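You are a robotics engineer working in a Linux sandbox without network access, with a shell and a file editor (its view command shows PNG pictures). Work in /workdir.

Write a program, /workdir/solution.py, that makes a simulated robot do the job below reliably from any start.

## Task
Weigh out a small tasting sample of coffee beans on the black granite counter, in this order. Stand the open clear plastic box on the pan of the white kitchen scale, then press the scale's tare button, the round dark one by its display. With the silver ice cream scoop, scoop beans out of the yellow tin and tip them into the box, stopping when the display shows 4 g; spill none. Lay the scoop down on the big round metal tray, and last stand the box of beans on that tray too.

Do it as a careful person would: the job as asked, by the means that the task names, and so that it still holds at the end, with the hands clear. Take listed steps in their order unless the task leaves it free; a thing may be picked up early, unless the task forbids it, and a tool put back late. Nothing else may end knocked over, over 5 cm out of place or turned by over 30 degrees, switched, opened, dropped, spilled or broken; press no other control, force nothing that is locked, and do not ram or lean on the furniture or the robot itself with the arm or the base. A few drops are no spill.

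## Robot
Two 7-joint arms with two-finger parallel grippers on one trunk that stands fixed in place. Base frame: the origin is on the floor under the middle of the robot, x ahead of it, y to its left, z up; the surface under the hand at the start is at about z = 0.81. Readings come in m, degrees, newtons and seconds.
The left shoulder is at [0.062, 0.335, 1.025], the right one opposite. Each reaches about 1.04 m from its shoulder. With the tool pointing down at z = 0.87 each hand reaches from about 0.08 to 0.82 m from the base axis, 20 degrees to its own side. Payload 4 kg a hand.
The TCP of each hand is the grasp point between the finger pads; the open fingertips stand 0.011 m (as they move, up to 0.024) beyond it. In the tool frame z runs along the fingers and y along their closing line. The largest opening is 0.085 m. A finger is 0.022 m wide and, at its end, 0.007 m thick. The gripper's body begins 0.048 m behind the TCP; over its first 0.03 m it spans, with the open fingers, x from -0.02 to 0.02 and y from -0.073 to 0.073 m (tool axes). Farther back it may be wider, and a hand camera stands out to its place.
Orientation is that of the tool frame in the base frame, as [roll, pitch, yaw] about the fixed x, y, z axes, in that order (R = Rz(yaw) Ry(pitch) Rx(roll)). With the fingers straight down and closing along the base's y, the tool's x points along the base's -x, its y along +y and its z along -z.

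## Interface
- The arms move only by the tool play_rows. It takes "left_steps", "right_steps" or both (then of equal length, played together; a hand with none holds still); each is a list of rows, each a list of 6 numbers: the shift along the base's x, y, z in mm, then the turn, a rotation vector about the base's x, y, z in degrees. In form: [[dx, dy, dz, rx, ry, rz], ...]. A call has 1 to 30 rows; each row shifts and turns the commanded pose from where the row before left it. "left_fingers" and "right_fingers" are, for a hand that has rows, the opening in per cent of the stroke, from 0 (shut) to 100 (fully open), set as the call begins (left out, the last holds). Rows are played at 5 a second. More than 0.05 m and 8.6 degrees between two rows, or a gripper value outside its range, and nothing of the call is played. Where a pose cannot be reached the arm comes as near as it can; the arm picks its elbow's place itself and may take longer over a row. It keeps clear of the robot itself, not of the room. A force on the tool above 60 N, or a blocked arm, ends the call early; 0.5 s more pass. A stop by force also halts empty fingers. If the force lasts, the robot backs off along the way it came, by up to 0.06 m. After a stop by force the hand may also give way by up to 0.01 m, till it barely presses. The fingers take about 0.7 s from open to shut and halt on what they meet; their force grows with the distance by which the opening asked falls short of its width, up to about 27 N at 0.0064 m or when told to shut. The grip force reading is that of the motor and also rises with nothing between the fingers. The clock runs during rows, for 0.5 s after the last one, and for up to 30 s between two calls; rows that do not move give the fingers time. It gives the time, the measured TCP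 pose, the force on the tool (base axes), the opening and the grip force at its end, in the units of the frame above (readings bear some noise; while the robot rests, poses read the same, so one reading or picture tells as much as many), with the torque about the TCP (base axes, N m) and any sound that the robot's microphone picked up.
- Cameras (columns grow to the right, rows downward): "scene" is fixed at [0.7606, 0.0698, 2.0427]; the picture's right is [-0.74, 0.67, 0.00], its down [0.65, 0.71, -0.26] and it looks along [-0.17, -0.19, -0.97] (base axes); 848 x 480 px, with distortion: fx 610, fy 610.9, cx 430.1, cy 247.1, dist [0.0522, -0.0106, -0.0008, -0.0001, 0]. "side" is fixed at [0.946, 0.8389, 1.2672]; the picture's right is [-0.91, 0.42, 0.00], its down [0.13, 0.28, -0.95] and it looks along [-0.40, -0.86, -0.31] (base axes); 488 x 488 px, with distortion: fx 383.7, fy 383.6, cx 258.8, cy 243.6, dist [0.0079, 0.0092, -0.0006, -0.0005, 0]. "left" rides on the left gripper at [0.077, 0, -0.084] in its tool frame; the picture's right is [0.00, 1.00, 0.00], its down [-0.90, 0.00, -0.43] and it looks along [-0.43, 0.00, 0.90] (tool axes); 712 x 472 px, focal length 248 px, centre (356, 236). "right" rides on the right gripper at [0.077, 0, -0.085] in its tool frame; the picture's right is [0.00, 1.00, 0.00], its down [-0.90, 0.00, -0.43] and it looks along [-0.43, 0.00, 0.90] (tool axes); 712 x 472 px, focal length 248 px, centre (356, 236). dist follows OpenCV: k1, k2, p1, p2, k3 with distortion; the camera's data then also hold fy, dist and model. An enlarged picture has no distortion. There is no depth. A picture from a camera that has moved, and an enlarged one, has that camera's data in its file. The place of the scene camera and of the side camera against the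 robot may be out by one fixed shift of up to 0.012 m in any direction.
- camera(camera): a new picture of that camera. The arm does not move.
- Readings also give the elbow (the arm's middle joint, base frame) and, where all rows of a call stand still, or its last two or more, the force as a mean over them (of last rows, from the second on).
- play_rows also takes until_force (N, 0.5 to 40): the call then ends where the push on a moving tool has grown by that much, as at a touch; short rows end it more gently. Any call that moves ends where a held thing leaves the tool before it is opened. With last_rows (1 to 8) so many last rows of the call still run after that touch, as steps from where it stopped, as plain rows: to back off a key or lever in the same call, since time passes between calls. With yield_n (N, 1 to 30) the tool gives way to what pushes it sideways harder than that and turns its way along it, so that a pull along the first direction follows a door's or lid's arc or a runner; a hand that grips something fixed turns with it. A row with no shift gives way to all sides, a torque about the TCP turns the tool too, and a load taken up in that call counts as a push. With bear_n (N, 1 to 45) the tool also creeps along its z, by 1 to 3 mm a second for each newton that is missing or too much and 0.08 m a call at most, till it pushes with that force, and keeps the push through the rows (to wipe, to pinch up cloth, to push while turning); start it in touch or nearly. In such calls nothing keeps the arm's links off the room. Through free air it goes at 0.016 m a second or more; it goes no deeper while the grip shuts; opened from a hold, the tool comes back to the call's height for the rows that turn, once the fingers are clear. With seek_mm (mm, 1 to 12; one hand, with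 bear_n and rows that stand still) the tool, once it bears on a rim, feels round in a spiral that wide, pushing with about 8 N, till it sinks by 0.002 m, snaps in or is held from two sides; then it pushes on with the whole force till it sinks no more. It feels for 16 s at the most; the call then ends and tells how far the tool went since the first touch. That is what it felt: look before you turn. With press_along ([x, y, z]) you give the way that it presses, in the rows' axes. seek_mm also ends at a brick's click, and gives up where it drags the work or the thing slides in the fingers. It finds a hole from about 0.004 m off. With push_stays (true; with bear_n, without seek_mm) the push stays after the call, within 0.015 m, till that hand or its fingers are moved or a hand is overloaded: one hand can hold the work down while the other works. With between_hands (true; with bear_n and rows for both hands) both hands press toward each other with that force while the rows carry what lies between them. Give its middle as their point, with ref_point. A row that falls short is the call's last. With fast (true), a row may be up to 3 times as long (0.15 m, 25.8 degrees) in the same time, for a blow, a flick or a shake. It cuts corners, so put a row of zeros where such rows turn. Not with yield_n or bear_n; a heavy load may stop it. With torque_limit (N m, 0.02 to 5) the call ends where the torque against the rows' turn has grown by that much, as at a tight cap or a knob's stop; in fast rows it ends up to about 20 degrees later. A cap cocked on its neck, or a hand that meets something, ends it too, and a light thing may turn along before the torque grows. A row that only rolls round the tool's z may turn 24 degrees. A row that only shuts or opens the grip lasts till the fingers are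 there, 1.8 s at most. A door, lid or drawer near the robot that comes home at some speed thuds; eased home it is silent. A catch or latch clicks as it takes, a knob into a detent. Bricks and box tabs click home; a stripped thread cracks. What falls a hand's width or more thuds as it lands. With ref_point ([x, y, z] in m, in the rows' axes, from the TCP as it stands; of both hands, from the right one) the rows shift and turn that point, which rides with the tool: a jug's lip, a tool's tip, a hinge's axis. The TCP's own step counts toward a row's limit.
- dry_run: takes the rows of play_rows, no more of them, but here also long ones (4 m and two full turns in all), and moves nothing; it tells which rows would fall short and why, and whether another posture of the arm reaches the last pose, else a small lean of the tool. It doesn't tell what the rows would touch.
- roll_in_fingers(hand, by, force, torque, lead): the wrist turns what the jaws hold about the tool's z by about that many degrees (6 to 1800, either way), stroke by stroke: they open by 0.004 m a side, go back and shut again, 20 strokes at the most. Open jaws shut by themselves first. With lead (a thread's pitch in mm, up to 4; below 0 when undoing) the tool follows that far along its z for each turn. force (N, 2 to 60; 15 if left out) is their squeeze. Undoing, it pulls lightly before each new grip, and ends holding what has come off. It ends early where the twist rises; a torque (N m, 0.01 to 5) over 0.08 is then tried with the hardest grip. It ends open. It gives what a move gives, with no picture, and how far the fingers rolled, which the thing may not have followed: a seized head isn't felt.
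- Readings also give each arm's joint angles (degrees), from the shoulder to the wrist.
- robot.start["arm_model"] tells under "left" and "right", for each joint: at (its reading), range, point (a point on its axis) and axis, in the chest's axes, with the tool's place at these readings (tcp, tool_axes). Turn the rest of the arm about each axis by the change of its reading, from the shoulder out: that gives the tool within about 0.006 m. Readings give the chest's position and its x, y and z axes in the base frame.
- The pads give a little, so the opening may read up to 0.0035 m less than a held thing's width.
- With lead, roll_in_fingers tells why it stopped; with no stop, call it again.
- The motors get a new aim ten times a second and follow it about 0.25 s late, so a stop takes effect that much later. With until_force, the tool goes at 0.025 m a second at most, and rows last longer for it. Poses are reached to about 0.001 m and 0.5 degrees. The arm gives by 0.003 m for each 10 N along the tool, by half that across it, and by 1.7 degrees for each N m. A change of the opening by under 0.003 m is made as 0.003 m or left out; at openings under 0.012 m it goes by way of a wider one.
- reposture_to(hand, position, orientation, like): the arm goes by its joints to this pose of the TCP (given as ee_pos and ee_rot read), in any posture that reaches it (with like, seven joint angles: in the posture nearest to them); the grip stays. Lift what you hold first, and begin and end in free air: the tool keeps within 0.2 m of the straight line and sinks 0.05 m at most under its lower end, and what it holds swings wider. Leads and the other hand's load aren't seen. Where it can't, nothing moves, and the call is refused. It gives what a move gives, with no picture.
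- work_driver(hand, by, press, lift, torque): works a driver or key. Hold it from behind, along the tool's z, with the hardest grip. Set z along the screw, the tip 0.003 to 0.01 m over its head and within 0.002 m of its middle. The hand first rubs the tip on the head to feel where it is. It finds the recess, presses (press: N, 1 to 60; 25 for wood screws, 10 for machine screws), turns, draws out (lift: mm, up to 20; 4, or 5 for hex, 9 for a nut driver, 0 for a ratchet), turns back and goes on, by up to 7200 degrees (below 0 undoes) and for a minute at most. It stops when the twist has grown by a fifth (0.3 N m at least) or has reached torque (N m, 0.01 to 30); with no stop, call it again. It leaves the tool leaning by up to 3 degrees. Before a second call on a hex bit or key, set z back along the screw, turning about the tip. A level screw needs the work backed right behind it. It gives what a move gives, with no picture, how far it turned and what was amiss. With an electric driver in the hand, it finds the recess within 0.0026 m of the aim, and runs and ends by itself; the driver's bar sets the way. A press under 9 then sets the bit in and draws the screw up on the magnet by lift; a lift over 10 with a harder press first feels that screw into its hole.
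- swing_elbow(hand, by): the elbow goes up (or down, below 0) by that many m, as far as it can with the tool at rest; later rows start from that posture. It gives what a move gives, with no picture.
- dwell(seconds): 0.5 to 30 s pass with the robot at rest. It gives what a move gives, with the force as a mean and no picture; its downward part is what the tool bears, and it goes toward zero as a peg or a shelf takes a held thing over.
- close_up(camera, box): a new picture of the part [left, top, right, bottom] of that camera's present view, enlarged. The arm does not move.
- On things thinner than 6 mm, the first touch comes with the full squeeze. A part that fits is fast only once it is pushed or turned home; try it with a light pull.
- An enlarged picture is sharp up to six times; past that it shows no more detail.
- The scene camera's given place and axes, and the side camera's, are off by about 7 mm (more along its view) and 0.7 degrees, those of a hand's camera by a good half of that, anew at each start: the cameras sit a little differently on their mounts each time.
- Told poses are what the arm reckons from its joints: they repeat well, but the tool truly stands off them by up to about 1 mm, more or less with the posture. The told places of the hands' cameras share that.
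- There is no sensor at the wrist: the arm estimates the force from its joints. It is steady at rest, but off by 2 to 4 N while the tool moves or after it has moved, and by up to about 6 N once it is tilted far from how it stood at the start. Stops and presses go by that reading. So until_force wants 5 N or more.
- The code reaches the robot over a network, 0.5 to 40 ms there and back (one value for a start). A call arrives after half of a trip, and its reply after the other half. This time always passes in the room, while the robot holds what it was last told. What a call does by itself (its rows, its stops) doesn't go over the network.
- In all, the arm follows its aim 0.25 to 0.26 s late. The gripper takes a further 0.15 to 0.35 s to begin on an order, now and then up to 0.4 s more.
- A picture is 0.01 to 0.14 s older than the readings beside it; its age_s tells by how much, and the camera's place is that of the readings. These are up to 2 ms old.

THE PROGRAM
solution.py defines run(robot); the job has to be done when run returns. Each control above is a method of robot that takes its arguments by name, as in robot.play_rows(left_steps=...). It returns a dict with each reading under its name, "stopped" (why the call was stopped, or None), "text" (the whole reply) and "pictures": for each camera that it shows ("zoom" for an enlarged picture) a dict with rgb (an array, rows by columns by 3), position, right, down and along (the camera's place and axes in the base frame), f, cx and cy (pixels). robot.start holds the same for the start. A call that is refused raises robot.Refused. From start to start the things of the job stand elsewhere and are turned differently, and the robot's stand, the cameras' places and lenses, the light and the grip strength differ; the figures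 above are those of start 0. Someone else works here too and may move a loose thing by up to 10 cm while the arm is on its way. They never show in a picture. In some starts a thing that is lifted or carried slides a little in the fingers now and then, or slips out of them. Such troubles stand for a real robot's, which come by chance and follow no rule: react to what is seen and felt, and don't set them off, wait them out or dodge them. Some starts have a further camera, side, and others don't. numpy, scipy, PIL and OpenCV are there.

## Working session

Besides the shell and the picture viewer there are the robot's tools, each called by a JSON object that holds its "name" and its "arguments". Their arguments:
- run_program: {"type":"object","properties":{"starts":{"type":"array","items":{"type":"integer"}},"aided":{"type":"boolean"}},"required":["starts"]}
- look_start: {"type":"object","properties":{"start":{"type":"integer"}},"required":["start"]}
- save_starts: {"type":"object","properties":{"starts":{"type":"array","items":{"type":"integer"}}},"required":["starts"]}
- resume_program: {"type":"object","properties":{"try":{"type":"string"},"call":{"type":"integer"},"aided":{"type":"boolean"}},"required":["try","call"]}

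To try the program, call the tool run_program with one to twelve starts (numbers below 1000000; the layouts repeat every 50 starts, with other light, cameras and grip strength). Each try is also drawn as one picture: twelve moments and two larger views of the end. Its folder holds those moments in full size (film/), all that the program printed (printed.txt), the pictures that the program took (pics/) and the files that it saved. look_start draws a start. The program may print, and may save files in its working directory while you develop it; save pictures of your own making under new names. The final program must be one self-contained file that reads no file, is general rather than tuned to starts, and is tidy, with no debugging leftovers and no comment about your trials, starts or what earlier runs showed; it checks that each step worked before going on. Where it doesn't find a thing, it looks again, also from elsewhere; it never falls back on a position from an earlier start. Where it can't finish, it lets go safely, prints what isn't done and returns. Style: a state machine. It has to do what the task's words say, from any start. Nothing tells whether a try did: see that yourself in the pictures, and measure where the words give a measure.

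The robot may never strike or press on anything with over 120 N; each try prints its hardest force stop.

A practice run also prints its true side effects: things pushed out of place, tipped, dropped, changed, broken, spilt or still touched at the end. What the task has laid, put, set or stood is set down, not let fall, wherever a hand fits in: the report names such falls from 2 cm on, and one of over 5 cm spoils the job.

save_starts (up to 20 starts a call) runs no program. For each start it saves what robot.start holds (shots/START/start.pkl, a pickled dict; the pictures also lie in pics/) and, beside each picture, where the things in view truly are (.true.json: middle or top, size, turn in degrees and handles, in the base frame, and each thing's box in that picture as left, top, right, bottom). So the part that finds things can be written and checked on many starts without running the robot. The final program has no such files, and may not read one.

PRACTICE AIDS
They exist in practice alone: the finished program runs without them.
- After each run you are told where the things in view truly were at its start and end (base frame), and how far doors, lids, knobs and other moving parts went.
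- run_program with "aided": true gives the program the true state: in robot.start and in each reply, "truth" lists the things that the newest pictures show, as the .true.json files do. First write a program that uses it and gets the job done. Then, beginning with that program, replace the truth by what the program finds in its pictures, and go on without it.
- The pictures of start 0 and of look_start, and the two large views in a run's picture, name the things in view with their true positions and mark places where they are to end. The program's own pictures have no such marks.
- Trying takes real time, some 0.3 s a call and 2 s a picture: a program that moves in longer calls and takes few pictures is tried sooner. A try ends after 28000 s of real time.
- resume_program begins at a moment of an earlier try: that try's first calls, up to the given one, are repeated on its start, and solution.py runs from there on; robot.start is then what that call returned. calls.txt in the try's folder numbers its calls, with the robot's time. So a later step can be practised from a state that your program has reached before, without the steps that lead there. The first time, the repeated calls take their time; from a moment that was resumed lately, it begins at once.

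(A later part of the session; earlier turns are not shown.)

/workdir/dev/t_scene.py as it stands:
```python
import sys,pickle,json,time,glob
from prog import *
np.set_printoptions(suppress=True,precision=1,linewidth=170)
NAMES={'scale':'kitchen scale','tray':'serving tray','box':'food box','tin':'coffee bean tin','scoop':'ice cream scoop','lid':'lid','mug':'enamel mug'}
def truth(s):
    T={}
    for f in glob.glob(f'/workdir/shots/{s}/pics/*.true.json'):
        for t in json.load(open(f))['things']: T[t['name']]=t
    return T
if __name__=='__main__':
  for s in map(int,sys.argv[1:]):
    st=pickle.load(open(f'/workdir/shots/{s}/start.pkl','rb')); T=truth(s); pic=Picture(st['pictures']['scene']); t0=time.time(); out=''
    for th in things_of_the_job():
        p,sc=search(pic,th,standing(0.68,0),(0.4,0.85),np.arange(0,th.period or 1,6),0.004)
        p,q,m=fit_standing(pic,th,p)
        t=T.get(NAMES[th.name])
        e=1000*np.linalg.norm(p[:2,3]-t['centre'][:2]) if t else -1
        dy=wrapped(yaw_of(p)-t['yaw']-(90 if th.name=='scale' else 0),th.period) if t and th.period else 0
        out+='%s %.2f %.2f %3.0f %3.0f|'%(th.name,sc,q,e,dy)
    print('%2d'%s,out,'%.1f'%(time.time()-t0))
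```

```bash
cd /workdir; cat dev/src/50_scooping.py dev/src/60_worker.py
```

```text
# ---------------------------------------------------------------------------------------- scooping

# These give poses of the scoop.  A frame lies on the floor of the tin or the box, its x the way that the scoop heads.
CARRY_PITCH = 35
CARRY_HEIGHT, MOUTH_HEIGHT, POUR_HEIGHT = 0.145, 0.078, 0.05
DIG_DEPTH = 0.02
FULL_TILT = 88

Scooping = namedtuple('Scooping', 'cost tin_frame box_frame roll_side')


def bowl_at(frame, height, pitch=CARRY_PITCH, roll=0.0):
    return frame @ shift(z=height) @ turn('y', pitch) @ turn('x', roll) @ inv(BOWL)


def lip_at(frame, ahead, height, pitch):
    return frame @ shift(ahead, 0, height) @ turn('y', pitch) @ inv(LIP)


def roll_for(tilt):
    """The roll that, at the carrying pitch, tilts the bowl so far from level."""
    return np.degrees(np.arccos(np.cos(np.radians(tilt)) / np.cos(np.radians(CARRY_PITCH))))


def rolling(frame, height, first, last, pitch=CARRY_PITCH, step=15):
    return [bowl_at(frame, height, pitch, roll) for roll in np.linspace(first, last, int(abs(last - first) / step) + 2)[1:]]


def plunge(frame):
    """From the tin's mouth down to the beans, steep enough for the handle to clear the rim."""
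    return [bowl_at(frame, MOUTH_HEIGHT, pitch) for pitch in (47, 58)] + [lip_at(frame, 0.008, 0.05, 68)]


def dig_stroke(frame, depth):
    """Into the beans, across the tin, and straight up."""
    return [lip_at(frame, *key) for key in ((0.008, depth, 68), (0.016, depth, 62), (0.024, depth, 56), (0.032, depth, 52),
                                            (0.032, 0.052, 50))]


def settling(frame):
    """Rocks the full bowl in the tin's mouth, so that loose beans fall back there and not on the way."""
    return ([bowl_at(frame, MOUTH_HEIGHT - 0.004, 42), bowl_at(frame, MOUTH_HEIGHT, 28)] + rolling(frame, MOUTH_HEIGHT, 0, 22, 28)
            + rolling(frame, MOUTH_HEIGHT, 22, -22, 28) + [bowl_at(frame, MOUTH_HEIGHT, 32, -10), bowl_at(frame, MOUTH_HEIGHT)])


def pouring_frames(box_pose):
    """Frames in the box, and sides to roll to, from which the beans fall along its length."""
    return [(abs(angle - 45) / 50, box_pose @ turn('z', end) @ shift(-0.015) @ turn('z', side * angle), side)
            for end, side, angle in product((0, 180), (1, -1), (25, 40, 55, 70))]


def plan_pour(arm, grip, box_pose, blocks, digs):
    """The best of the digs (cost, frame, joints) with the best pour that follows it, or None."""
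    pairs = list(product(digs, pouring_frames(box_pose)))
    routes = [np.array([bowl_at(at_height(frame, COUNTER), CARRY_HEIGHT), bowl_at(frame, POUR_HEIGHT),
                        *rolling(frame, POUR_HEIGHT, 0, side * roll_for(FULL_TILT), step=45)]) @ grip
              for _, (_, frame, side) in pairs]
    costs = [dig[0] + pour[0] + abs(wrapped(yaw_of(pour[1]) - yaw_of(dig[1]))) / 200 for dig, pour in pairs]
    for choice in arm.rank(routes, np.array(costs), blocks, np.reshape([dig[2] for dig, _ in pairs], (-1, 7))):
        (_, tin_frame, _), (_, box_frame, side) = pairs[choice.index]
        return Scooping(choice.cost, tin_frame, box_frame, side)
    return None


def plan_scooping(arm, grip, tin_pose, box_pose, blocks, joints=None):
    """The best headings for a dig and for the pour that follows it, or None."""
    frames = [standing(*tin_pose[:2, 3], heading) for heading in range(0, 360, 15)]
    routes = [np.array([bowl_at(frame, CARRY_HEIGHT), bowl_at(frame, MOUTH_HEIGHT), plunge(frame)[-1],
                        *dig_stroke(frame, DIG_DEPTH)[::3], bowl_at(frame, MOUTH_HEIGHT, 28, 22),
                        bowl_at(frame, MOUTH_HEIGHT, 28, -22), bowl_at(frame, CARRY_HEIGHT)]) @ grip for frame in frames]
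    digs = [(dig.cost, frames[dig.index], dig.joints) for dig in arm.rank(routes, 0, blocks, joints)[:6]]
    return plan_pour(arm, grip, box_pose, blocks, digs)

# ------------------------------------------------------------------------------- looking and moving

HOVER = 0.05
COUNTER_MIDDLE, COUNTER_REACH, NEARBY = standing(0.68, 0), (0.4, 0.88), (0.13, 0.13)


def views_of(point, distance, tilts, turn_step=45):
    """Tool poses whose camera sees the point from that distance, clear of the fingers; the cost grows with the tilt."""
    return [(tilt / 50, shift(*point) @ turn('z', side) @ turn('y', tilt) @ turn('z', roll - side) @ shift(z=distance)
             @ DOWN @ turn('y', 8) @ inv(CAMERA_PLACE))
            for tilt in tilts for side in range(0, 360 if tilt else 1, turn_step) for roll in range(0, 360, 30)]


class Worker:
    """Finds things, takes them and puts them down."""

    def __init__(self, robot):
        self.body = Body(robot)
        self.arms = self.body.arms
        self.eyes = Eyes(self.body)
        self.things = things_of_the_job()
        self.scale, self.tray, self.box, self.tin, self.scoop, self.lid, self.mug = self.things
        self.overview = None

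    def holder(self, thing):
        return next((arm for arm in self.arms if arm.holding is thing), None)

    def standing_things(self, *ignored):
        return [thing for thing in self.things if thing.pose is not None and thing not in ignored and not self.holder(thing)]

    def blocks(self, *ignored):
        """What the arms keep clear of; they may reach down into the tray."""
        return [replace(thing.block, height=TRAY_FLOOR + 0.002) if thing is self.tray else thing.block
                for thing in self.standing_things(*ignored)]

    def park(self, *arms):
        for arm in sorted(arms or self.arms, key=lambda arm: level_gap(arm.pose, arm.home)):
            if not arm.holding:
                arm.park(self.blocks())

    # Looking

    def support_under(self, pose):
        """The scale or the tray, if a thing in this pose stands on it."""
        return next((support for support in (self.scale, self.tray)
                     if support.pose is not None and support.block.side_distance(pose[:3, 3]) < -0.02), None)

    def grounds(self, thing, anywhere):
        """Where to look for the thing, as (support, frame, reach), beginning with what it last stood on."""
        anywhere = anywhere or thing.pose is None
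        grounds = [(None, COUNTER_MIDDLE, COUNTER_REACH) if anywhere else (None, at_height(thing.pose, COUNTER), NEARBY)]
        if thing.origin is None or thing is self.tin:
            return grounds
        grounds += [(support, raised(support.pose, height), NEARBY) for support, height in
                    ((self.scale, SCALE.height), (self.tray, TRAY_FLOOR)) if anywhere or support.block.side_distance(thing.place) < 0.05]
        return sorted(grounds, key=lambda ground: ground[0] is not self.support_under(thing.pose))

    def spot(self, picture, thing, anywhere=False):
        """Looks for the thing in the picture, near its last place or anywhere; notes its pose if it is there."""
        for support, frame, reach in self.grounds(thing, anywhere):
            if thing is self.mug:
                pose = locate_red(picture, self.blocks(thing))
            else:
                pose = locate(picture, thing, frame, reach, support and support.block)
            if pose is not None and self.support_under(pose) in (support, thing):
                yaw = yaw_of(pose)
                if thing.pose is not None:
                    yaw = yaw_of(thing.pose) + (wrapped(yaw - yaw_of(thing.pose), thing.period) if thing.period else 0)
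                thing.pose = standing(*pose[:2, 3], yaw, frame[2, 3])
                return True
        return False

    def has_moved(self, picture, thing, tolerance=0.02):
        """Whether the picture shows the thing away from its known pose; only then the new pose is noted."""
        before = thing.pose
        self.spot(picture, thing)
        distance, angle = gap(before, thing.pose)
        if distance > tolerance or angle > 10:
            return True
        thing.pose = before
        return False

    def go_to_view(self, views, arms, other=None):
        """Takes a free hand to the best of the views, keeping clear of the postures in other or parking the other arm."""
        found = []
        for arm in arms:
            routes = [arm.way_to(pose) for _, pose in views]
            choices = arm.rank(routes, np.array([cost for cost, _ in views]), self.blocks(), other=() if other is None else other)
            found += [(choice.cost, arm, routes[choice.index]) for choice in choices[:1]]
        if not found:
            raise OutOfReach('no hand can get a view')
        _, arm, route = min(found, key=lambda option: option[0])
        if other is None:
            self.park(self.body.other(arm))
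        arm.go(route, QUICK)
        return arm

    def look_from_above(self, point, distance):
        """A picture of the point's surroundings from a free hand."""
        busy = [arm for arm in self.arms if arm.holding]
        arm = self.go_to_view(views_of(point, distance, (0, 25, 45), 90), [arm for arm in self.arms if not arm.holding],
                              busy[0].posture() if busy else None)
        return self.eyes.picture(arm.name)

    def find(self, thing):
        """Looks for a thing where it last was, then with the fixed cameras, then all over the counter."""
        if thing.pose is not None and self.spot(self.look_from_above(thing.place, 0.32), thing):
            return
        self.park()
        if any(self.spot(self.eyes.picture(camera), thing, anywhere=True) for camera in self.eyes.fixed):
            return
        for y in (0.55, 0.2, -0.2, -0.55):
            if self.spot(self.look_from_above((0.62, y, COUNTER), 0.42), thing, anywhere=True):
                return
        raise Trouble(f'the {thing.name} is nowhere to be seen')

    def approach(self, thing, plan, fingers):
        """Brings a hand over the thing, anew if that has moved.  plan() gives the arm and its tool's pose in the thing's frame."""
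        looked_round = False
        for _ in range(4):
            arm, tool = plan()
            self.park(self.body.other(arm))
            arm.go(arm.way_to(raised(thing.pose @ tool, HOVER)), QUICK, fingers)
            before = thing.pose
            if self.spot(self.eyes.picture(arm.name), thing) or looked_round:
                distance, angle = gap(before, thing.pose)
                if distance < 0.02 and angle < 10:
                    return arm, tool
            else:
                self.find(thing)
                looked_round = gap(before, thing.pose)[0] < 0.01
        raise Trouble(f'the {thing.name} cannot be seen well enough')

    def calibrate(self):
        """Finds how the cameras sit on their mounts, from several views of the scale."""
        def sighting(picture):
            guess, _ = search(picture, self.scale, self.scale.pose, (0.14, 0.14), np.arange(-30, 31, 3), 0.005)
            _, share, marks = fit(picture, self.scale.outlines, guess, [0.01, 0.01, 0.015, 1, 1, 2], (0.015, 0.008, 0.003, 0.002))
            return [marks] if share > 0.6 else []
        sightings = {'scene': sighting(self.eyes.close_up('scene', self.scale.place, 0.2))}
        for arm in self.arms:
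            views, sightings[arm.name] = views_of(raised(self.scale.pose, SCALE.height)[:3, 3], 0.27, (0, 20, 35)), []
            for _ in range(3):
                self.go_to_view(views, [arm])
                sightings[arm.name] += sighting(self.eyes.picture(arm.name))
                views = [(cost, pose) for cost, pose in views if abs(wrapped(yaw_of(pose) - yaw_of(arm.pose))) > 70]
        if not all(sightings[arm.name] for arm in self.arms):
            raise Trouble('a hand camera did not see the scale')
        self.scale.pose = self.eyes.calibrate(sightings, self.scale.pose)

    # Moving things

    def carry_height(self, thing, start, end):
        """The least height at which the thing clears everything between two poses."""
        way = np.linspace(start[:3, 3], end[:3, 3], 15)
        radius = thing.shape.length / 2 + 0.005
        tops = [other.place[2] + other.shape.height for other in self.standing_things(thing)
                if other.block.side_distance(way).min() < radius]
        return max(tops + [start[2, 3], end[2, 3]]) + 0.016

    def plan_put(self, arm, thing, grip, places, joints=None, sag=0.0):
        """The cost and the tool's route for bringing the held thing to the best of the places, or None."""
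        start = (arm.pose if joints is None else arm.forward(joints)[0][0]) @ inv(grip)
        floor = at_height(start, COUNTER)
        heights = np.array([self.carry_height(thing, floor, place) + sag for _, place in places])
        routes = [np.array([at_least(start, height), at_height(place, height), place, raised(place, HOVER)]) @ grip
                  for height, (_, place) in zip(heights, places)]
        costs = np.array([cost for cost, _ in places]) + 5 * (heights - COUNTER)
        for choice in arm.rank(routes, costs, self.blocks(thing), joints):
            return choice.cost, list(routes[choice.index])
        return None

    def plan_take(self, thing, grips, afterwards, places=None):
        """The hand and grip that take the thing at the least cost, counting afterwards(arm, grip, joints)."""
        options = []
        for arm in self.arms:
            usable = [(cost, grip) for cost, grip in grips if places is None or arm.reaches(places @ grip)]
            routes = [arm.way_to(raised(thing.pose @ grip, HOVER)) + [thing.pose @ grip] for _, grip in usable]
            choices = arm.rank(routes, np.array([cost for cost, _ in usable]), self.blocks(thing))
            options += [(choice, arm, usable[choice.index][1]) for choice in choices]
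        least, best = np.inf, None
        for number, (choice, arm, grip) in enumerate(sorted(options, key=lambda option: option[0].cost)):
            if best and (choice.cost + 1 > least or number > 15):
                break
            later = afterwards(arm, grip, choice.joints)
            if later and choice.cost + later[0] < least:
                least, best = choice.cost + later[0], (arm, grip)
        if best is None:
            raise OutOfReach(f'no hand can take the {thing.name} and go on with it')
        return best

    def take(self, thing, grips, afterwards, places=None):
        """Grips the thing where it stands; gives the arm that holds it."""
        arm, grip = self.approach(thing, lambda: self.plan_take(thing, grips, afterwards, places), thing.opening)
        if thing.origin is None:
            thing.origin = thing.pose
        aim = thing.pose @ grip
        if level_gap(arm.pose, aim) > 0.003:
            arm.go([raised(aim, HOVER - 0.01)])
        if arm.feel_toward(aim, 10) < 0.006:
            arm.set_fingers(0)
            if thing.widths[0] < arm.width < thing.widths[1]:
                arm.holding, arm.grip = thing, grip
                return arm
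        self.let_go(arm, thing)
        raise Trouble(f'the fingers missed the {thing.name}')

    def let_go(self, arm, thing):
        arm.holding = None
        arm.set_fingers(thing.opening)
        arm.go([raised(arm.pose, HOVER)])

    def put(self, arm, places, sag=0.0):
        """Sets the held thing down by feel on the best of the places; by sag it may hang lower than its grip tells."""
        thing = arm.holding
        plan = self.plan_put(arm, thing, arm.grip, places, sag=sag)
        if plan is None:
            raise OutOfReach(f'the {arm.name} hand cannot put the {thing.name} down there')
        lifted, above, aim, _ = plan[1]
        self.park(self.body.other(arm))
        arm.go([lifted])
        arm.go([above], eased=True)
        support = self.support_under(aim @ inv(arm.grip))
        if support and self.has_moved(self.eyes.picture(arm.name), support):
            raise Trouble(f'the {support.name} has moved')
        if arm.feel_toward(raised(aim, -0.005), 14 if sag else 8) > 0.022:
            arm.go([above])
            raise Trouble(f'something is in the way under the {thing.name}')
        thing.pose = aim @ inv(arm.grip)
        self.let_go(arm, thing)

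    def bring(self, thing, grips, places):
        """Moves the thing to the best of the places; gives the arm that did it."""
        def putting(arm, grip, joints):
            return self.plan_put(arm, thing, grip, places, joints)
        arm = self.holder(thing) or self.take(thing, grips, putting, np.reshape([place for _, place in places], (-1, 4, 4)))
        self.put(arm, places)
        return arm

    def free_places(self, thing, yaws, cost_of, count):
        """The cheapest places on the bare counter with room for the thing and for fingers round it."""
        others = [other.block for other in self.standing_things(thing)]
        outline = top_edge(thing.shape, 'grey', spacing=0.02).points
        places, spots = [], [standing(x, y) for x, y in product(np.arange(0.4, 0.85, 0.035), np.arange(-0.7, 0.71, 0.035))]
        for spot in sorted(spots, key=cost_of):
            if len(places) < count and all(level_gap(spot, place) > 0.045 for _, place in places):
                places += [(cost_of(spot), pose) for pose in (spot @ turn('z', yaw) for yaw in yaws)
                           if all(block.side_distance(apply(pose, outline)).min() > 0.015 + block.height / 2 for block in others)
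                           and bare_counter(self.overview, thing.shape.at(pose))]
        return places
```

```bash
cd /workdir; cat dev/src/70_job.py
```

```text
# ----------------------------------------------------------------------------------------- the job

TRIES = 4
MOST_DIGS = 8
TILT_STEPS = (1.5, 3, 5)  # With one, two, and more grams missing.


class Job(Worker):
    """The state machine.  Each state does one step, checks it, and gives the next state."""

    def __init__(self, robot):
        super().__init__(robot)
        self.undone = ['stand the box on the scale', 'tare the scale', f'weigh out {TARGET_GRAMS} g',
                       'lay the scoop on the tray', 'stand the box on the tray']
        self.picking_grip = None
        self.scooping = None
        self.reader = 'scene'
        self.beans_on_scoop = False
        self.grams = 0
        self.digs = 0
        self.depth = DIG_DEPTH

    def run(self):
        state, failures = self.survey, Counter()
        while state:
            try:
                state = state()
            except Trouble as trouble:
                print(f'{state.__name__}: {trouble}')
                failures[state] += 1
                if failures[state] >= TRIES:
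                    self.give_up()
                    break
                self.recover()
        print('Not done: ' + '; '.join(self.undone) if self.undone else 'Done.')

    def mark_done(self, words):
        self.undone = [step for step in self.undone if words not in step]

    def recover(self):
        """Takes the free hands away and looks whether things have moved."""
        with suppress(Trouble):
            self.park()
            picture = self.eyes.picture('scene')
            for thing in self.standing_things(self.mug):
                self.has_moved(picture, thing, 0.012)

    def give_up(self):
        """Empties the scoop, sets down what the hands hold, brings the tin back and takes the hands away."""
        steps = [self.empty_scoop] + [lambda arm=arm: self.set_aside(arm) for arm in self.arms] + [self.return_tin, self.park]
        for step in steps:
            try:
                step()
            except Trouble as trouble:
                print(f'give_up: {trouble}')

    def set_aside(self, arm):
        if arm.holding:
            places = self.free_places(arm.holding, range(0, 360, 30), lambda spot: 4 * level_gap(spot, arm.pose), 120)
            self.put(arm, places, self.undo_sag(arm))

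    # The display

    def view_display(self, display, postures, tried):
        """Takes a free hand to a new plain view of the display, clear of these postures of the other arm; gives the arm."""
        views = []
        for cost, pose in views_of(0.7 * display + 0.3 * (self.scale.pose @ PAN)[:3, 3], 0.26, (15, 35, 52), 30):
            sight = np.linspace(display, (pose @ CAMERA_PLACE)[:3, 3], 14)[1:]
            room = min(block.distance(sight).min() for block in self.blocks(self.scale)) - 0.02
            if postures is not None:
                room = min(room, (norm(sight[:, None] - postures[0], axis=-1) - BALL_RADII).min() - 0.02)
            if room > 0 and all(gap(pose @ CAMERA_PLACE, other @ CAMERA_PLACE)[0] > 0.1 for other in tried):
                views.append((cost / 2 + 30 * max(0.02 - room, 0), pose))
        return self.go_to_view(views, [arm for arm in self.arms if not arm.holding], postures)

    def read(self, ahead=()):
        """The grams on the display, from a camera that sees it or else from a free hand brought to it.

        That hand keeps clear of the tool poses ahead, which the hand with the scoop is about to take.
        """
        def display():
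            return (self.scale.pose @ DISPLAY.pose @ shift(z=DISPLAY.height))[:3, 3]

        def cameras():
            for camera in dict.fromkeys([self.reader, 'scene']):
                if self.eyes.view(camera).shows(apply(self.scale.pose, top_edge(DISPLAY, 'dark').points)).all():
                    yield camera
            scooper, tried = self.holder(self.scoop), []
            postures = scooper and scooper.posture(scooper.forecast(np.array([[scooper.pose, *ahead]]))[1][0])
            for _ in range(3):
                arm = self.view_display(display(), postures, tried)
                tried.append(arm.pose)
                self.spot(self.eyes.picture(arm.name), self.scale)
                yield arm.name
        for camera in cameras():
            grams = read_display(self.eyes.close_up(camera, 0.4 * display() + 0.6 * self.scale.place, 0.1), self.scale.pose)
            if grams is not None:
                self.reader = camera
                return grams
        raise Trouble('the display cannot be read')

    # States

    def survey(self):
        self.park()
        self.overview = self.eyes.picture('scene')
        for thing in self.things:
            self.spot(self.overview, thing, anywhere=True)
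        for thing in (self.scale, self.tray, self.box, self.tin, self.scoop):
            if thing.pose is None:
                self.find(thing)
        if self.mug.pose is None:
            self.spot(self.look_from_above((self.tin.place + self.scoop.place) / 2, 0.42), self.mug)
        self.park()
        self.calibrate()
        self.park()
        self.overview = self.eyes.picture('scene')
        for thing in self.standing_things(self.scale, self.mug):
            self.spot(self.overview, thing)
        return self.box_to_scale

    def box_to_scale(self):
        pan = self.scale.pose @ PAN
        if self.holder(self.box) or level_gap(self.box.pose, pan) > 0.01:
            self.bring(self.box, box_grips(), [(0, pan @ turn('z', yaw)) for yaw in (90, -90)])
        if self.read() < 30 or level_gap(self.box.pose, self.scale.pose @ PAN) > 0.02:
            raise Trouble('the box does not stand on the pan')
        self.mark_done('box on the scale')
        return self.tare

    def plan_press(self):
        """The hand for the tare button, and the pose in the scale's frame in which its shut fingers touch it."""
        button = BUTTON.pose @ shift(z=BUTTON.height)
        presses = [(abs(lean) / 40, button @ turn('z', yaw) @ leaning(lean) @ shift(0.008 * np.sign(lean), 0, -0.024))
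                   for yaw, lean in product(range(0, 360, 20), (-20, 0, 20, 30, 40))]
        options = [(choice, arm) for arm in self.arms for choice in
                   arm.rank([arm.way_to(raised(self.scale.pose @ pose, HOVER)) + [self.scale.pose @ pose] for _, pose in presses],
                            np.array([cost for cost, _ in presses]), self.blocks(self.scale))]
        if not options:
            raise OutOfReach('no hand reaches the tare button')
        choice, arm = min(options, key=lambda option: option[0].cost)
        return arm, presses[choice.index][1]

    def tare(self):
        arm, press = self.approach(self.scale, self.plan_press, 0)
        arm.go([raised(self.scale.pose @ press, 0.008)])
        arm.play([[0, 0, -2, 0, 0, 0]] * 9, until_force=8)
        arm.go([raised(self.scale.pose @ press, HOVER)])
        for _ in range(4):
            if self.read() == 0:
                self.mark_done('tare')
                return self.fetch_tin
            self.body.call('dwell', seconds=1.5)
        raise Trouble('the display did not go to zero')

    def scooping_from_home(self, tin_pose):
        """The cheapest scooping plan of either arm, with that arm, or None."""
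        blocks = self.blocks(self.tin, self.scoop) + [TIN.at(tin_pose)]
        plans = [(plan_scooping(arm, digging_grips()[0][1], tin_pose, self.box.pose, blocks, arm.home_joints), arm)
                 for arm in self.arms if norm(tin_pose[:2, 3] - arm.shoulder[:2]) < 0.66]
        return min((pair for pair in plans if pair[0]), key=lambda pair: pair[0].cost, default=None)

    def fetch_tin(self):
        """Brings the tin nearer if the scoop cannot be worked in it where it stands."""
        if self.holder(self.tin) or not self.scooping_from_home(self.tin.pose):
            arm = min(self.arms, key=lambda arm: norm(arm.shoulder - self.tin.place))

            def cost_of(spot):
                return (8 * max(abs(norm(spot[:2, 3] - arm.shoulder[:2]) - 0.5) - 0.06, 0)
                        + 2 * level_gap(spot, self.box.pose) + 2 * level_gap(spot, self.tin.pose))
            spots = [(cost, spot) for cost, spot in self.free_places(self.tin, [0], cost_of, 5) if self.scooping_from_home(spot)]
            self.bring(self.tin, tin_grips(), [(cost + abs(by) / 100, spot @ turn('z', yaw_of(self.tin.pose) + by))
                                               for (cost, spot), by in product(spots, (-40, 0, 40))])
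        return self.take_scoop

    def take_scoop(self):
        """Takes the scoop from behind, the bowl pointing away from the wrist."""
        def scooping(arm, grip, joints):
            lifted = raised(arm.forward(joints)[0][0], CARRY_HEIGHT)
            return next((plan_scooping(arm, grip, self.tin.pose, self.box.pose, self.blocks(self.scoop), choice.joints)
                         for choice in arm.rank([[lifted]], 0, [], joints)), None)
        arm = self.holder(self.scoop)
        if arm is None:
            try:
                arm = self.take(self.scoop, digging_grips(), scooping)
            except OutOfReach:
                return self.turn_scoop
            self.picking_grip = arm.grip
        return self.dig

    def turn_scoop(self):
        """Lays the scoop so that it can be taken from behind."""
        found = self.scooping_from_home(self.tin.pose)
        if not found:
            return self.fetch_tin
        arm, grip = found[1], digging_grips()[0][1]

        def cost_of(spot):
            return 6 * max(abs(norm(spot[:2, 3] - arm.shoulder[:2]) - 0.6) - 0.1, 0) + 3 * level_gap(spot, self.scoop.pose)
        places = self.free_places(self.scoop, range(0, 360, 20), cost_of, 120)
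        choices = arm.rank([arm.way_to(pose @ grip, arm.home_joints) for _, pose in places], np.array([cost for cost, _ in places]),
                           self.blocks(self.scoop), arm.home_joints)
        self.bring(self.scoop, scoop_grips(), [(2 * choice.cost, places[choice.index][1]) for choice in choices[:15]])
        return self.take_scoop

    def check_grip(self, arm):
        """Looks, in the tin's mouth, where the tin stands and how the scoop sits in the fingers."""
        picture = self.eyes.close_up(arm.name, (arm.pose @ inv(arm.grip) @ BOWL)[:3, 3], 0.062)
        grip = measure_grip(picture, arm.pose, arm.grip)
        if grip is not None:
            arm.grip = grip
        self.spot(picture, self.tin)

    def grip_is_sound(self, arm):
        along, _, down = (arm.grip - self.picking_grip)[:3, 3]
        return abs(along) < 0.015 and down < 0.0065 and gap(arm.grip, self.picking_grip)[1] < 14

    def tin_frame(self):
        return standing(*self.tin.place[:2], yaw_of(self.scooping.tin_frame))

    def lift_bowl(self, arm):
        """Raises the bowl, if it is lower, to the height at which it is carried."""
        bowl = arm.pose @ inv(arm.grip) @ BOWL
        if bowl[2, 3] < COUNTER + CARRY_HEIGHT - 0.005:
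            arm.go([raised(arm.pose, COUNTER + CARRY_HEIGHT - bowl[2, 3])], eased=self.beans_on_scoop)

    def enter_tin(self, arm):
        """Brings the bowl into the tin's mouth."""
        self.park()
        arm.go([bowl_at(self.tin_frame(), CARRY_HEIGHT) @ arm.grip], eased=self.beans_on_scoop)
        before = self.tin.pose
        if not self.spot(self.eyes.picture(arm.name), self.tin):
            self.find(self.tin)
            self.park()
        if level_gap(before, self.tin.pose) > 0.012:
            raise Trouble('the tin has moved')
        if arm.feel_toward(bowl_at(self.tin_frame(), MOUTH_HEIGHT) @ arm.grip, 8) > 0.01:
            raise Trouble('the scoop met something on its way into the tin')
        self.check_grip(arm)
        if self.tin.origin is None:
            self.tin.origin = self.tin.pose

    def dig(self):
        arm = self.holder(self.scoop)
        if arm is None:
            return self.take_scoop
        if self.digs >= MOST_DIGS:
            raise Trouble('the scoop does not bring up enough beans')
        self.lift_bowl(arm)
        scooping = plan_scooping(arm, arm.grip, self.tin.pose, self.box.pose, self.blocks())
        if scooping is None:
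            return self.regrip
        self.scooping = scooping
        self.enter_tin(arm)
        if not self.grip_is_sound(arm):
            return self.regrip
        self.digs += 1
        self.beans_on_scoop = True
        arm.go([pose @ arm.grip for pose in plunge(self.tin_frame())])
        arm.go([pose @ arm.grip for pose in dig_stroke(self.tin_frame(), self.depth)], SLOW)
        self.check_grip(arm)
        arm.go([pose @ arm.grip for pose in settling(self.tin_frame())])
        arm.play([[0, 0, 20, 0, 0, 0], [0, 0, -20, 0, 0, 0]] * 2)
        self.check_grip(arm)
        return self.pour if self.grip_is_sound(arm) else self.regrip

    def pour(self):
        """Tips the bowl a little further at a time and jogs it, so that the beans trickle."""
        arm = self.holder(self.scoop)
        if arm is None:
            return self.take_scoop
        self.lift_bowl(arm)
        scooping = plan_pour(arm, arm.grip, self.box.pose, self.blocks(), [(0, self.tin_frame(), arm.joints)])
        if scooping is None:
            return self.regrip
        _, _, frame, side = scooping

        def tipped(tilt):
            return bowl_at(frame, POUR_HEIGHT, roll=side * roll_for(tilt)) @ arm.grip
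        above = bowl_at(at_height(frame, COUNTER), CARRY_HEIGHT) @ arm.grip
        arm.go([above], eased=True)
        if self.has_moved(self.eyes.picture(arm.name), self.box, 0.025):
            raise Trouble('the box has moved')
        arm.go([tipped(CARRY_PITCH)], eased=True)
        jog = np.r_[35 * self.box.pose[:3, 0] * np.sign(self.box.pose[:3, 0] @ frame[:3, 0]), 0, 0, 0]
        before, tilt = self.grams, CARRY_PITCH
        self.grams = self.read([tipped(45), tipped(65), tipped(FULL_TILT)])
        while self.grams < TARGET_GRAMS and tilt < FULL_TILT:
            tilt += TILT_STEPS[min(TARGET_GRAMS - self.grams, len(TILT_STEPS)) - 1]
            rows = [*arm.rows_to([tipped(tilt)], STEADY), jog, -jog] + [REST] * (2 if self.grams else 0)
            arm.check_hold(arm.play(rows, fast=True))
            self.grams = self.read([tipped(further) for further in np.linspace(tilt, FULL_TILT, 3)[1:]])
        arm.go([pose @ arm.grip for pose in rolling(frame, POUR_HEIGHT, side * roll_for(tilt), 0, step=6)])
        self.grams = self.read([above])
        self.park()
        arm.go([above], eased=True)
        if self.grams >= TARGET_GRAMS:
            return self.empty_scoop
        if self.grams - before < 1:
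            self.depth = max(self.depth - 0.002, 0.014)
        return self.dig

    def empty_scoop(self):
        """Tips what is left back into the tin, to either side, as beans also lie on the bowl's edges."""
        arm = self.holder(self.scoop)
        if arm and self.beans_on_scoop:
            self.lift_bowl(arm)
            self.enter_tin(arm)
            frame = self.tin_frame()
            for side in (1, -1):
                frame = self.tip_out(arm, frame, side)
            self.beans_on_scoop = False
            self.check_grip(arm)
        if arm:
            self.lift_bowl(arm)
        return self.check_weight

    def check_weight(self):
        self.grams = self.read()
        if self.grams < TARGET_GRAMS:
            return self.dig
        if self.grams == TARGET_GRAMS:
            self.mark_done('weigh')
        return self.lay_scoop

    def tip_out(self, arm, frame, side):
        """Rolls the bowl over in the tin's mouth, at a heading where the wrist can, and shakes it; gives the new frame."""
        def turning(by, pitch):
            return [bowl_at(frame @ turn('z', by * part), MOUTH_HEIGHT, CARRY_PITCH + (pitch - CARRY_PITCH) * part)
                    for part in np.linspace(0, 1, 7)[1:]]
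        options = list(product(range(-90, 91, 15), (35, 48), (115, 100, 85)))
        routes = [np.array(turning(by, pitch)[1::2] + [bowl_at(frame @ turn('z', by), MOUTH_HEIGHT, pitch, side * roll * part)
                                                       for part in (0.33, 0.67, 1)]) @ arm.grip for by, pitch, roll in options]
        for choice in arm.rank(routes, np.array([(115 - roll) / 20 for _, _, roll in options]), self.blocks()):
            by, pitch, roll = options[choice.index]
            turned = frame @ turn('z', by)
            arm.go([pose @ arm.grip for pose in turning(by, pitch) + rolling(turned, MOUTH_HEIGHT, 0, side * roll, pitch)], QUICK)
            arm.play([[0, 0, 30, 0, 0, 0], [0, 0, -30, 0, 0, 0]] * 2, fast=True)
            arm.go([pose @ arm.grip for pose in rolling(turned, MOUTH_HEIGHT, side * roll, 0, pitch) + [bowl_at(turned, MOUTH_HEIGHT)]], QUICK)
            return turned
        raise OutOfReach('the wrist cannot tip the scoop out')

    def undo_sag(self, arm):
        """To lay the scoop down, reckons with the grip in which it was picked up; gives how far it has sunk since."""
        if arm.holding is not self.scoop or self.picking_grip is None:
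            return 0.0
        ends = apply(self.picking_grip @ inv(arm.grip), [[-0.08, 0, 0], [0.072, 0, 0]])
        arm.grip = self.picking_grip
        return max(-ends[:, 2].min(), 0.001)

    def regrip(self):
        """Lays the scoop down to take it afresh."""
        arm = self.holder(self.scoop)
        self.empty_scoop()
        self.set_aside(arm)
        return self.fetch_tin

    def tray_places(self, thing, offsets):
        """Poses at these offsets (x, y) from the tray's middle, turned every way, where the thing has room on its floor."""
        outline = top_edge(thing.shape, 'grey', spacing=0.02).points
        poses = [standing(*self.tray.place[:2], yaw, COUNTER + TRAY_FLOOR) @ shift(*offset)
                 for yaw, offset in product(range(0, 360, 20), offsets)]
        return [pose for pose in poses if norm((apply(pose, outline) - self.tray.place)[:, :2], axis=1).max() < TRAY_FLOOR_RADIUS
                and all(block.side_distance(apply(pose, outline)).min() > 0.02 for block in self.blocks(thing, self.tray))]

    def on_tray(self, thing):
        return not self.holder(thing) and level_gap(thing.pose, self.tray.pose) < TRAY_FLOOR_RADIUS - 0.04

    def lay_scoop(self):
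        """Lays the scoop to one side of the tray, by way of the counter and the other hand if the tray is far."""
        self.park()
        self.has_moved(self.eyes.picture('scene'), self.tray, 0.005)
        places = [(6 * (0.09 - abs((inv(pose) @ self.tray.pose)[1, 3])), pose) for pose in
                  self.tray_places(self.scoop, list(product((0, -0.03, -0.055), (-0.09, -0.06, -0.03, 0.03, 0.06, 0.09))))]
        arm = self.holder(self.scoop)
        if arm:
            sag = self.undo_sag(arm)
            try:
                self.put(arm, places, sag)
            except OutOfReach:
                partner = self.body.other(arm)
                self.put(arm, self.free_places(self.scoop, range(0, 360, 30), lambda spot: 8 * max(
                    norm(spot[:2, 3] - partner.shoulder[:2]) - 0.65, 0) + level_gap(spot, self.tray.pose), 150), sag)
        self.picking_grip = None
        if not self.on_tray(self.scoop):
            self.bring(self.scoop, scoop_grips(), places)
        self.park()
        self.has_moved(self.eyes.picture('scene'), self.scoop, 0.03)
        if not self.on_tray(self.scoop):
            raise Trouble('the scoop does not lie on the tray')
        self.mark_done('scoop on the tray')
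        return self.return_tin

    def return_tin(self):
        if self.tin.origin is not None and (self.holder(self.tin) or level_gap(self.tin.pose, self.tin.origin) > 0.03):
            self.bring(self.tin, tin_grips(), [(abs(by) / 10, self.tin.origin @ turn('z', by)) for by in (-10, 0, 10)])
        return self.box_to_tray

    def box_to_tray(self):
        if not self.on_tray(self.box):
            offsets = [offset for offset in product((-0.06, -0.03, 0, 0.03, 0.06), (-0.07, -0.035, 0, 0.035, 0.07)) if norm(offset) < 0.08]
            self.bring(self.box, box_grips(), [(8 * level_gap(pose, self.tray.pose), pose) for pose in self.tray_places(self.box, offsets)])
        return self.finish

    def finish(self):
        self.park()
        picture = self.eyes.picture('scene')
        for thing in (self.tray, self.box):
            self.has_moved(picture, thing, 0.03)
        if not self.on_tray(self.box):
            raise Trouble('the box does not stand on the tray')
        self.mark_done('box on the tray')
        return None


def run(robot):
    Job(robot).run()
```

```bash
cd /workdir; cat dev/fake.py; cat dev/wrap.py; cat dev/mk.sh; cat dev/ed.py; ls dev runs
```

```text
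"""Kinematic stand-in for the robot, with perception replaced by the truth: tests the planning."""
import sys,time,json,glob,pickle,traceback
sys.path.insert(0,'/workdir/dev')
import prog as S
from prog import *
from t_scene import truth,NAMES
class Fake:
    class Refused(Exception): pass
    def __init__(s,n):
        s.start=pickle.load(open(f'/workdir/shots/{n}/start.pkl','rb')); s.b=Body(s); s.t=0; s.r=dict(s.start); s.b.readings=s.r
        s.q={a.name:a.joints for a in s.b.arms}; s.pics=0
    def out(s):
        for a in s.b.arms:
            T=a.forward(s.q[a.name])[0][0]
            s.r[a.name+'_ee_pos']=T[:3,3].tolist(); s.r[a.name+'_ee_rot']=Rotation.from_matrix(T[:3,:3]).as_euler('xyz',degrees=True).tolist(); s.r[a.name+'_joint angles']=np.degrees(s.q[a.name][0]).tolist()
        s.r['stopped']=None; s.r['t']=s.t; return dict(s.r)
    def play_rows(s,**k):
        for a in s.b.arms:
            rows=k.get(a.name+'_steps')
            if rows is None: continue
            T=a.forward(s.q[a.name])[0][0]; assert 1<=len(rows)<=30
            for r in rows:
                m=3 if k.get('fast') else 1
                assert norm(r[:3])<=50*m and norm(r[3:])<=8.6*m,r
                T=T.copy(); T[:3,3]+=np.array(r[:3])/1000; T[:3,:3]=Rotation.from_rotvec(r[3:],degrees=True).as_matrix()@T[:3,:3]
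                for i in range(3): s.q[a.name]=a.follow(s.q[a.name],T[None])
                s.t+=max(0.2,norm(r[:3])/25 if k.get('until_force') else 0)
            f=k.get(a.name+'_fingers')
            if f is not None:
                s.r[a.name+'_width']=f*0.00085 if f else (0.0265 if s.r[a.name+'_width']>0.045 else 0.007); s.t+=0.8*(len(rows)==1)
        s.t+=0.5; return s.out()
    def reposture_to(s,hand,position,orientation,like): s.q[hand]=np.radians([like]); s.t+=5; s.rep+=1; return s.out()
    rep=0
    def dwell(s,seconds): s.t+=seconds; return s.out()
    def camera(s,camera): s.pics+=1; return {'pictures':s.start['pictures']}
    def close_up(s,camera,box): s.pics+=1; return {'pictures':{'zoom':s.start['pictures'][camera]}}
def go(n,verbose=False):
    T=truth(n); robot=Fake(n); log=[]
    class J(Job):
        def spot(s,picture,thing,anywhere=False):
            if thing.pose is None:
                t=T.get(NAMES[thing.name]); sc=T['kitchen scale']; F=standing(*sc['centre'][:2],sc['yaw']+90)
                if t: thing.pose=standing(*t['centre'][:2],t['yaw']+90*(thing.name=='scale'))
                else: thing.pose=F@(shift(0.18,0.44) if thing.name=='mug' else standing(-0.14,-0.4,90,0))
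            return True
        def put(s,arm,places,sag=0.):
            th=arm.holding; Job.put(s,arm,places,sag); log.append('%s:%s(%.2f %.2f)'%(arm.name[0],th.name,*th.place[:2]))
    state={'n':0}
    def rd(p,pose):
        d=(pose@DISPLAY.pose@shift(z=0.018))[:3,3]
        if not p.on_hand:
            eye=p.pose[:3,3]; sight=np.linspace(d,eye,80)[1:]
            room=min((norm(sight[:,None]-a.posture()[0],axis=-1)-BALL_RADII).min() for a in j.arms)
            if room<0.015:
                log.append('[occl %s]'%('pour' if j.holder(j.scoop) else 'x')); return None
        if 'tare' in ' '.join(j.undone): return 80 if 'box on the scale' in ' '.join(j.undone) else 0
        state['n']+=1; return min(4,state['n']//6)
    S.read_display=rd; S.measure_grip=lambda p,t,g: g@turn('y',DROOP); S.search=lambda *a:(None,1); S.fit=lambda *a:(None,1,1); Eyes.calibrate=lambda s,a,g:g
    S.print=lambda *a: log.append('!'+' '.join(map(str,a)))
    t0=time.process_time(); j=J(robot)
    try: j.run()
    except Exception: log.append(traceback.format_exc()[-900:])
    print(n,'t %.0f cpu %.0f pics %d rep %d'%(robot.t,time.process_time()-t0,robot.pics,robot.rep),'head %.0f %.0f %d'%(yaw_of(j.scooping.tin_frame),yaw_of(j.scooping.box_frame),j.scooping.roll_side) if j.scooping else '',' '.join(l for i,l in enumerate(log) if i==0 or l!=log[i-1]),flush=True)
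DROOP=-1.5
if __name__=='__main__':
    for n in map(int,sys.argv[1:]): go(n)


# ===== development logging
import time as _time, traceback as _tb
np.set_printoptions(suppress=True, precision=1, linewidth=200)
_N = {'scale':'kitchen scale','tray':'serving tray','box':'food box','tin':'coffee bean tin','scoop':'ice cream scoop','lid':'lid','mug':'enamel mug'}
_T = {}
_S = {'n': 0, 't': 0}
def _log(*a): print('[%d %.0fs]' % (_S['n'], _S['t']), *a, flush=True)
def _truth(r):
    for t in r.get('truth') or []: _T[t['name']] = t
_call = Body.call
def _logged_call(self, control, **k):
    _S['n'] += 1
    r = _call(self, control, **k)
    _S['t'] = r.get('t', _S['t']); _truth(r)
    if r.get('stopped'): _log('  stopped', r['stopped'][:90])
    if control == 'reposture_to': _log('  reposture', k['hand'], np.array(r[k['hand'] + '_joint angles']), np.array(k['like']))
    if 'sound' in r and r['sound']: _log('  sound', r['sound'])
    return r
Body.call = _logged_call
def _err(thing):
    t = _T.get(_N[thing.name])
    if not t: return ''
    return 'err %s yaw %.1f' % (1000 * (thing.place[:2] - t['centre'][:2]), wrapped(yaw_of(thing.pose) - t['yaw'] - 90 * (thing.name == 'scale'), thing.period) if thing.period else 0)
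_spot = Worker.spot
def _logged_spot(self, picture, thing, *a, **k):
    ok = _spot(self, picture, thing, *a, **k)
    _log('  spot', thing.name, 'hand' if picture.on_hand else 'fixed', *(('(%.3f %.3f %.0f)' % (*thing.place[:2], yaw_of(thing.pose)), _err(thing)) if ok else ('NOT SEEN',)))
    return ok
Worker.spot = _logged_spot
_go = Arm.go
def _logged_go(self, keys, *a, **k):
    q = np.degrees(self.forecast(np.array([keys]))[1][0, -1])
    try: return _go(self, keys, *a, **k)
    finally:
        d = np.degrees(self.joints[0]) - q
        _log('  go', self.name, np.round(1000 * keys[-1][:3, 3]).astype(int), 'off %.1f mm %.1f' % (1000 * gap(self.pose, keys[-1])[0], gap(self.pose, keys[-1])[1]), 'w %.1f' % (1000 * self.width),
             'q', np.round(np.degrees(self.joints[0])).astype(int), *(('FORECAST OFF', np.round(d).astype(int)) if np.abs(d).max() > 6 else ()))
Arm.go = _logged_go
_feel = Arm.feel_toward
def _logged_feel(self, pose, force):
    r = _feel(self, pose, force); _log('  feel', self.name, 'short %.1f' % (1000 * r), self.body.readings[self.name + '_force']); return r
Arm.feel_toward = _logged_feel
_sf = Arm.set_fingers
def _logged_sf(self, o):
    _sf(self, o); _log('  fingers', self.name, o, 'w %.1f' % (1000 * self.width))
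Arm.set_fingers = _logged_sf
_rd = read_display
def read_display(*a):
    g = _rd(*a); _log('  display', 'hand' if a[0].on_hand else 'scene', g); return g
_mg = measure_grip
def measure_grip(picture, tool, grip):
    g = _mg(picture, tool, grip)
    t = _T.get(_N['scoop'])
    if g is None: _log('  grip NOT SEEN')
    else: _log('  grip lean %.1f' % np.degrees(np.arctan2(g[0, 2], -g[2, 2])), 1000 * g[:3, 3], 'err', t and 1000 * ((tool @ inv(g) @ shift(z=0.013))[:3, 3] - t['centre']))
    return g
_cal = Eyes.calibrate
def _logged_cal(self, sightings, guess):
    import pickle
    pose = _cal(self, sightings, guess)
    for c, e in self.errors.items(): _log('  mount', c, len(sightings.get(c, [])), 1000 * e[:3, 3], np.round(rotation_vector(e), 2).tolist())
    t = _T.get(_N['scale'])
    _log('  scale', t and 1000 * (pose[:2, 3] - t['centre'][:2]), 'rms', [round(1000 * float(np.median(np.abs(m.misses(pose)))), 2) for s in sightings.values() for m in s])
    return pose
Eyes.calibrate = _logged_cal
import functools as _ft
def _state(name):
    f = getattr(Job, name)
    @_ft.wraps(f)
    def g(self, *a, **k):
        _log('STATE', name, 'cpu %.1f' % _time.process_time()); return f(self, *a, **k)
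    setattr(Job, name, g)
for _n in 'survey box_to_scale tare fetch_tin take_scoop turn_scoop dig pour empty_scoop check_weight regrip lay_scoop return_tin box_to_tray finish recover give_up'.split():
    if hasattr(Job, _n): _state(_n)
def run(robot):
    _truth(robot.start)
    try: Job(robot).run()
    except Exception: _tb.print_exc(file=__import__('sys').stdout)
#!/bin/bash
cd /workdir; python dev/build.py; cat dev/prog.py dev/wrap.py > solution.py
def edit(p,*pairs):
    p='/workdir/dev/'+p
    s=open(p).read()
    for a,b in pairs:
        if isinstance(a,tuple):
            i=s.index(a[0]); j=s.index(a[1],i) if a[1] else len(s); s=s[:i]+b+s[j:]
        else:
            assert s.count(a)==1,(p,a,s.count(a)); s=s.replace(a,b)
    open(p,'w').write(s)
dev:
__pycache__
base.py
build.py
ed.py
exp.py
fake.py
kin.py
lay.py
mk.sh
mkdigits.py
mont.py
pic.py
prog.py
src
steps.py
summ.py
t_box.py
t_digits.py
t_faint.py
t_grip.py
t_grip2.py
t_grip3.py
t_hand.py
t_scene.py
wrap.py
zooms.py

runs:
003_start19
004_start0
005_start27
006_start8
007_start20
008_start13
009_start13
010_start0
010_start1
010_start2
010_start3
010_start4
010_start5
011_start13
012_start113
012_start13
012_start163
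012_start63
013_start213
013_start263
013_start313
013_start363
014_start1
014_start12
014_start3
014_start8
```

```bash
cd /workdir; cat dev/lay.py | head -30; OMP_NUM_THREADS=1 python dev/lay.py 2>/dev/null | head -40; (OMP_NUM_THREADS=1 python dev/fake.py 16 & OMP_NUM_THREADS=1 python dev/fake.py 19; wait)
```

```text
import sys
sys.path.insert(0,'/workdir/dev')
from t_scene import truth,NAMES
for n in range(30):
    T=truth(n)
    print(n,' '.join('%s(%.2f %.2f %4.0f)'%(k[:5],*T[v]['centre'][:2],T[v]['yaw']+(90 if k=='scale' else 0)) if v in T else k+'(-)' for k,v in NAMES.items()))
0 scale(0.62 -0.10    0) tray(0.85 -0.44   95) box(0.50 -0.30  -90) tin(0.79 0.08  -91) scoop(0.48 0.25   31) lid(0.48 -0.50  -90) mug(-)
1 scale(0.62 0.14    0) tray(0.83 -0.20  161) box(0.50 -0.06  -90) tin(0.81 0.20   34) scoop(0.48 0.38  133) lid(0.48 -0.26  -90) mug(-)
2 scale(0.57 0.11    0) tray(0.84 -0.40 -115) box(0.41 -0.10  -13) tin(0.42 0.34   48) scoop(0.61 0.67   83) lid(0.43 -0.29  -90) mug(-)
3 scale(0.65 0.00    0) tray(0.88 -0.36  -80) box(0.41 -0.15  -42) tin(0.51 0.39   51) scoop(0.67 0.38  127) lid(0.51 -0.40  -90) mug(-)
4 scale(0.57 0.20    0) tray(0.78 -0.29  112) box(0.40 -0.01 -154) tin(0.59 0.35  162) scoop(0.45 0.56 -123) lid(0.43 -0.20  -90) mug(-)
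5 scale(0.57 0.11    0) tray(0.86 -0.25  168) box(0.48 -0.08   -9) tin(0.49 0.30 -100) scoop(0.43 0.54   93) lid(0.43 -0.29  -90) mug(-)
6 scale(0.57 -0.07    0) tray(0.81 -0.58   92) box(0.45 -0.23  179) tin(0.38 0.22  -52) scoop(0.61 0.20  -35) lid(0.43 -0.47  -90) mug(-)
7 scale(0.68 0.10    0) tray(0.88 -0.34  -80) box(0.41 -0.04   12) tin(0.90 0.31  -92) scoop(0.53 0.30 -175) lid(0.54 -0.30  -90) mug(-)
8 scale(0.57 -0.15    0) tray(0.78 -0.53  -81) box(0.46 -0.31 -167) tin(0.63 0.29   33) scoop(0.41 0.28   26) lid(0.43 -0.55  -90) mug(0.75 0.28  -90)
9 scale(0.57 0.13    0) tray(0.77 -0.24  147) box(0.38 -0.04   94) tin(0.62 0.45   84) scoop(0.51 0.60   87) lid(0.43 -0.27  -90) mug(-)
10 scale(0.57 0.07    0) tray(0.85 -0.30   74) box(0.40 -0.11  -25) tin(0.70 0.35  129) scoop(0.38 0.36  -99) lid(0.43 -0.33  -90) mug(0.75 0.50  -90)
11 scale(0.68 0.00    0) tray(0.90 -0.34 -180) box(0.46 -0.23  -11) tin(0.87 0.15  119) scoop(0.69 0.52  -39) lid(0.54 -0.40  -90) mug(-)
12 scale(0.57 -0.04    0) tray(0.79 -0.45 -157) box(0.40 -0.29   -3) tin(0.79 0.21 -102) scoop(0.41 0.24 -123) lid(0.43 -0.44  -90) mug(-)
13 scale(0.62 0.09    0) tray(0.88 -0.30   44) box(0.50 -0.07  177) tin(0.46 0.28  180) scoop(0.71 0.32   21) lid(0.48 -0.31  -90) mug(-)
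14 scale(0.57 0.00    0) tray(0.81 -0.53 -137) box(0.41 -0.17  -14) tin(0.48 0.23    3) scoop(0.50 0.47 -156) lid(0.43 -0.40  -90) mug(-)
15 scale(0.53 0.00    0) tray(0.81 -0.51  -77) box(0.40 -0.16   -1) tin(0.66 0.30  102) scoop(0.40 0.37  102) lid(0.39 -0.40  -90) mug(-)
16 scale(0.62 -0.14    0) tray(0.85 -0.54   -5) box(0.47 -0.35  153) tin(0.46 0.04   23) scoop(0.65 0.39  144) lid(0.48 -0.54  -90) mug(-)
17 scale(0.57 -0.04    0) tray(0.78 -0.51 -146) box(0.40 -0.24  136) tin(0.47 0.19  -74) scoop(0.45 0.51  -91) lid(0.43 -0.45  -90) mug(-)
18 scale(0.57 0.21    0) tray(0.74 -0.31  -97) box(0.41 0.04    7) tin(0.55 0.37   13) scoop(0.43 0.65 -170) lid(0.43 -0.19  -90) mug(-)
19 scale(0.77 -0.10  180) tray(0.58 0.46  -89) box(0.91 0.05 -178) tin(0.72 -0.28 -147) scoop(0.75 -0.41    5) lid(-) mug(-)
20 scale(0.57 -0.12    0) tray(0.82 -0.60  179) box(0.49 -0.32 -101) tin(0.73 0.06  -15) scoop(0.47 0.08   38) lid(0.43 -0.53  -90) mug(-)
21 scale(0.71 0.00    0) tray(0.88 -0.40  -73) box(0.52 -0.07   76) tin(0.88 0.24  163) scoop(0.63 0.57   96) lid(0.57 -0.40  -90) mug(-)
22 scale(0.57 -0.14    0) tray(0.78 -0.55  133) box(0.39 -0.31 -101) tin(0.76 -0.06    6) scoop(0.59 0.34  -25) lid(0.43 -0.54  -90) mug(-)
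23 scale(0.57 0.18    0) tray(0.79 -0.22  -84) box(0.48 -0.02  -79) tin(0.43 0.54  -21) scoop(0.71 0.38 -165) lid(0.43 -0.22  -90) mug(-)
24 scale(0.57 0.15    0) tray(0.83 -0.39  100) box(0.42 -0.04   33) tin(0.59 0.33 -176) scoop(0.45 0.47  -95) lid(0.43 -0.25  -90) mug(-)
25 scale(0.77 -0.05    0) tray(0.93 -0.38  -90) box(0.61 -0.25   40) tin(0.56 0.16  158) scoop(0.62 0.50   29) lid(0.63 -0.45  -90) mug(-)
26 scale(0.57 0.18    0) tray(0.79 -0.24   85) box(0.40 0.00  179) tin(0.77 0.47 -167) scoop(0.45 0.56 -115) lid(0.43 -0.22  -90) mug(-)
27 scale(0.69 0.00    0) tray(0.85 -0.33  -90) box(0.55 -0.17   21) tin(0.46 0.25 -140) scoop(0.46 0.43  -85) lid(0.55 -0.40  -90) mug(-)
28 scale(0.57 -0.14    0) tray(0.76 -0.47   -4) box(0.40 -0.26   85) tin(0.72 0.11 -125) scoop(0.42 0.24  119) lid(0.43 -0.54  -90) mug(0.75 0.30  -90)
29 scale(0.57 -0.20    0) tray(0.83 -0.61 -138) box(0.45 -0.40  -90) tin(0.75 -0.03  118) scoop(0.47 0.19 -128) lid(0.43 -0.60  -90) mug(-)
19 t 30 cpu 2 pics 12 rep 0  !box_to_scale: no hand can take the box and go on with it !Not done: stand the box on the scale; tare the scale; weigh out 4 g; lay the scoop on the tray; stand the box on the tray
16 t 161 cpu 10 pics 36 rep 3 head -15 -50 1 r:box(0.65 -0.14) [occl x] l:scoop(0.51 0.21) [occl pour] !pour: no hand can get a view [occl pour] !pour: no hand can get a view [occl pour] !pour: no hand can get a view [occl pour] !pour: no hand can get a view r:scoop(0.54 0.14) !Not done: weigh out 4 g; lay the scoop on the tray; stand the box on the tray
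```

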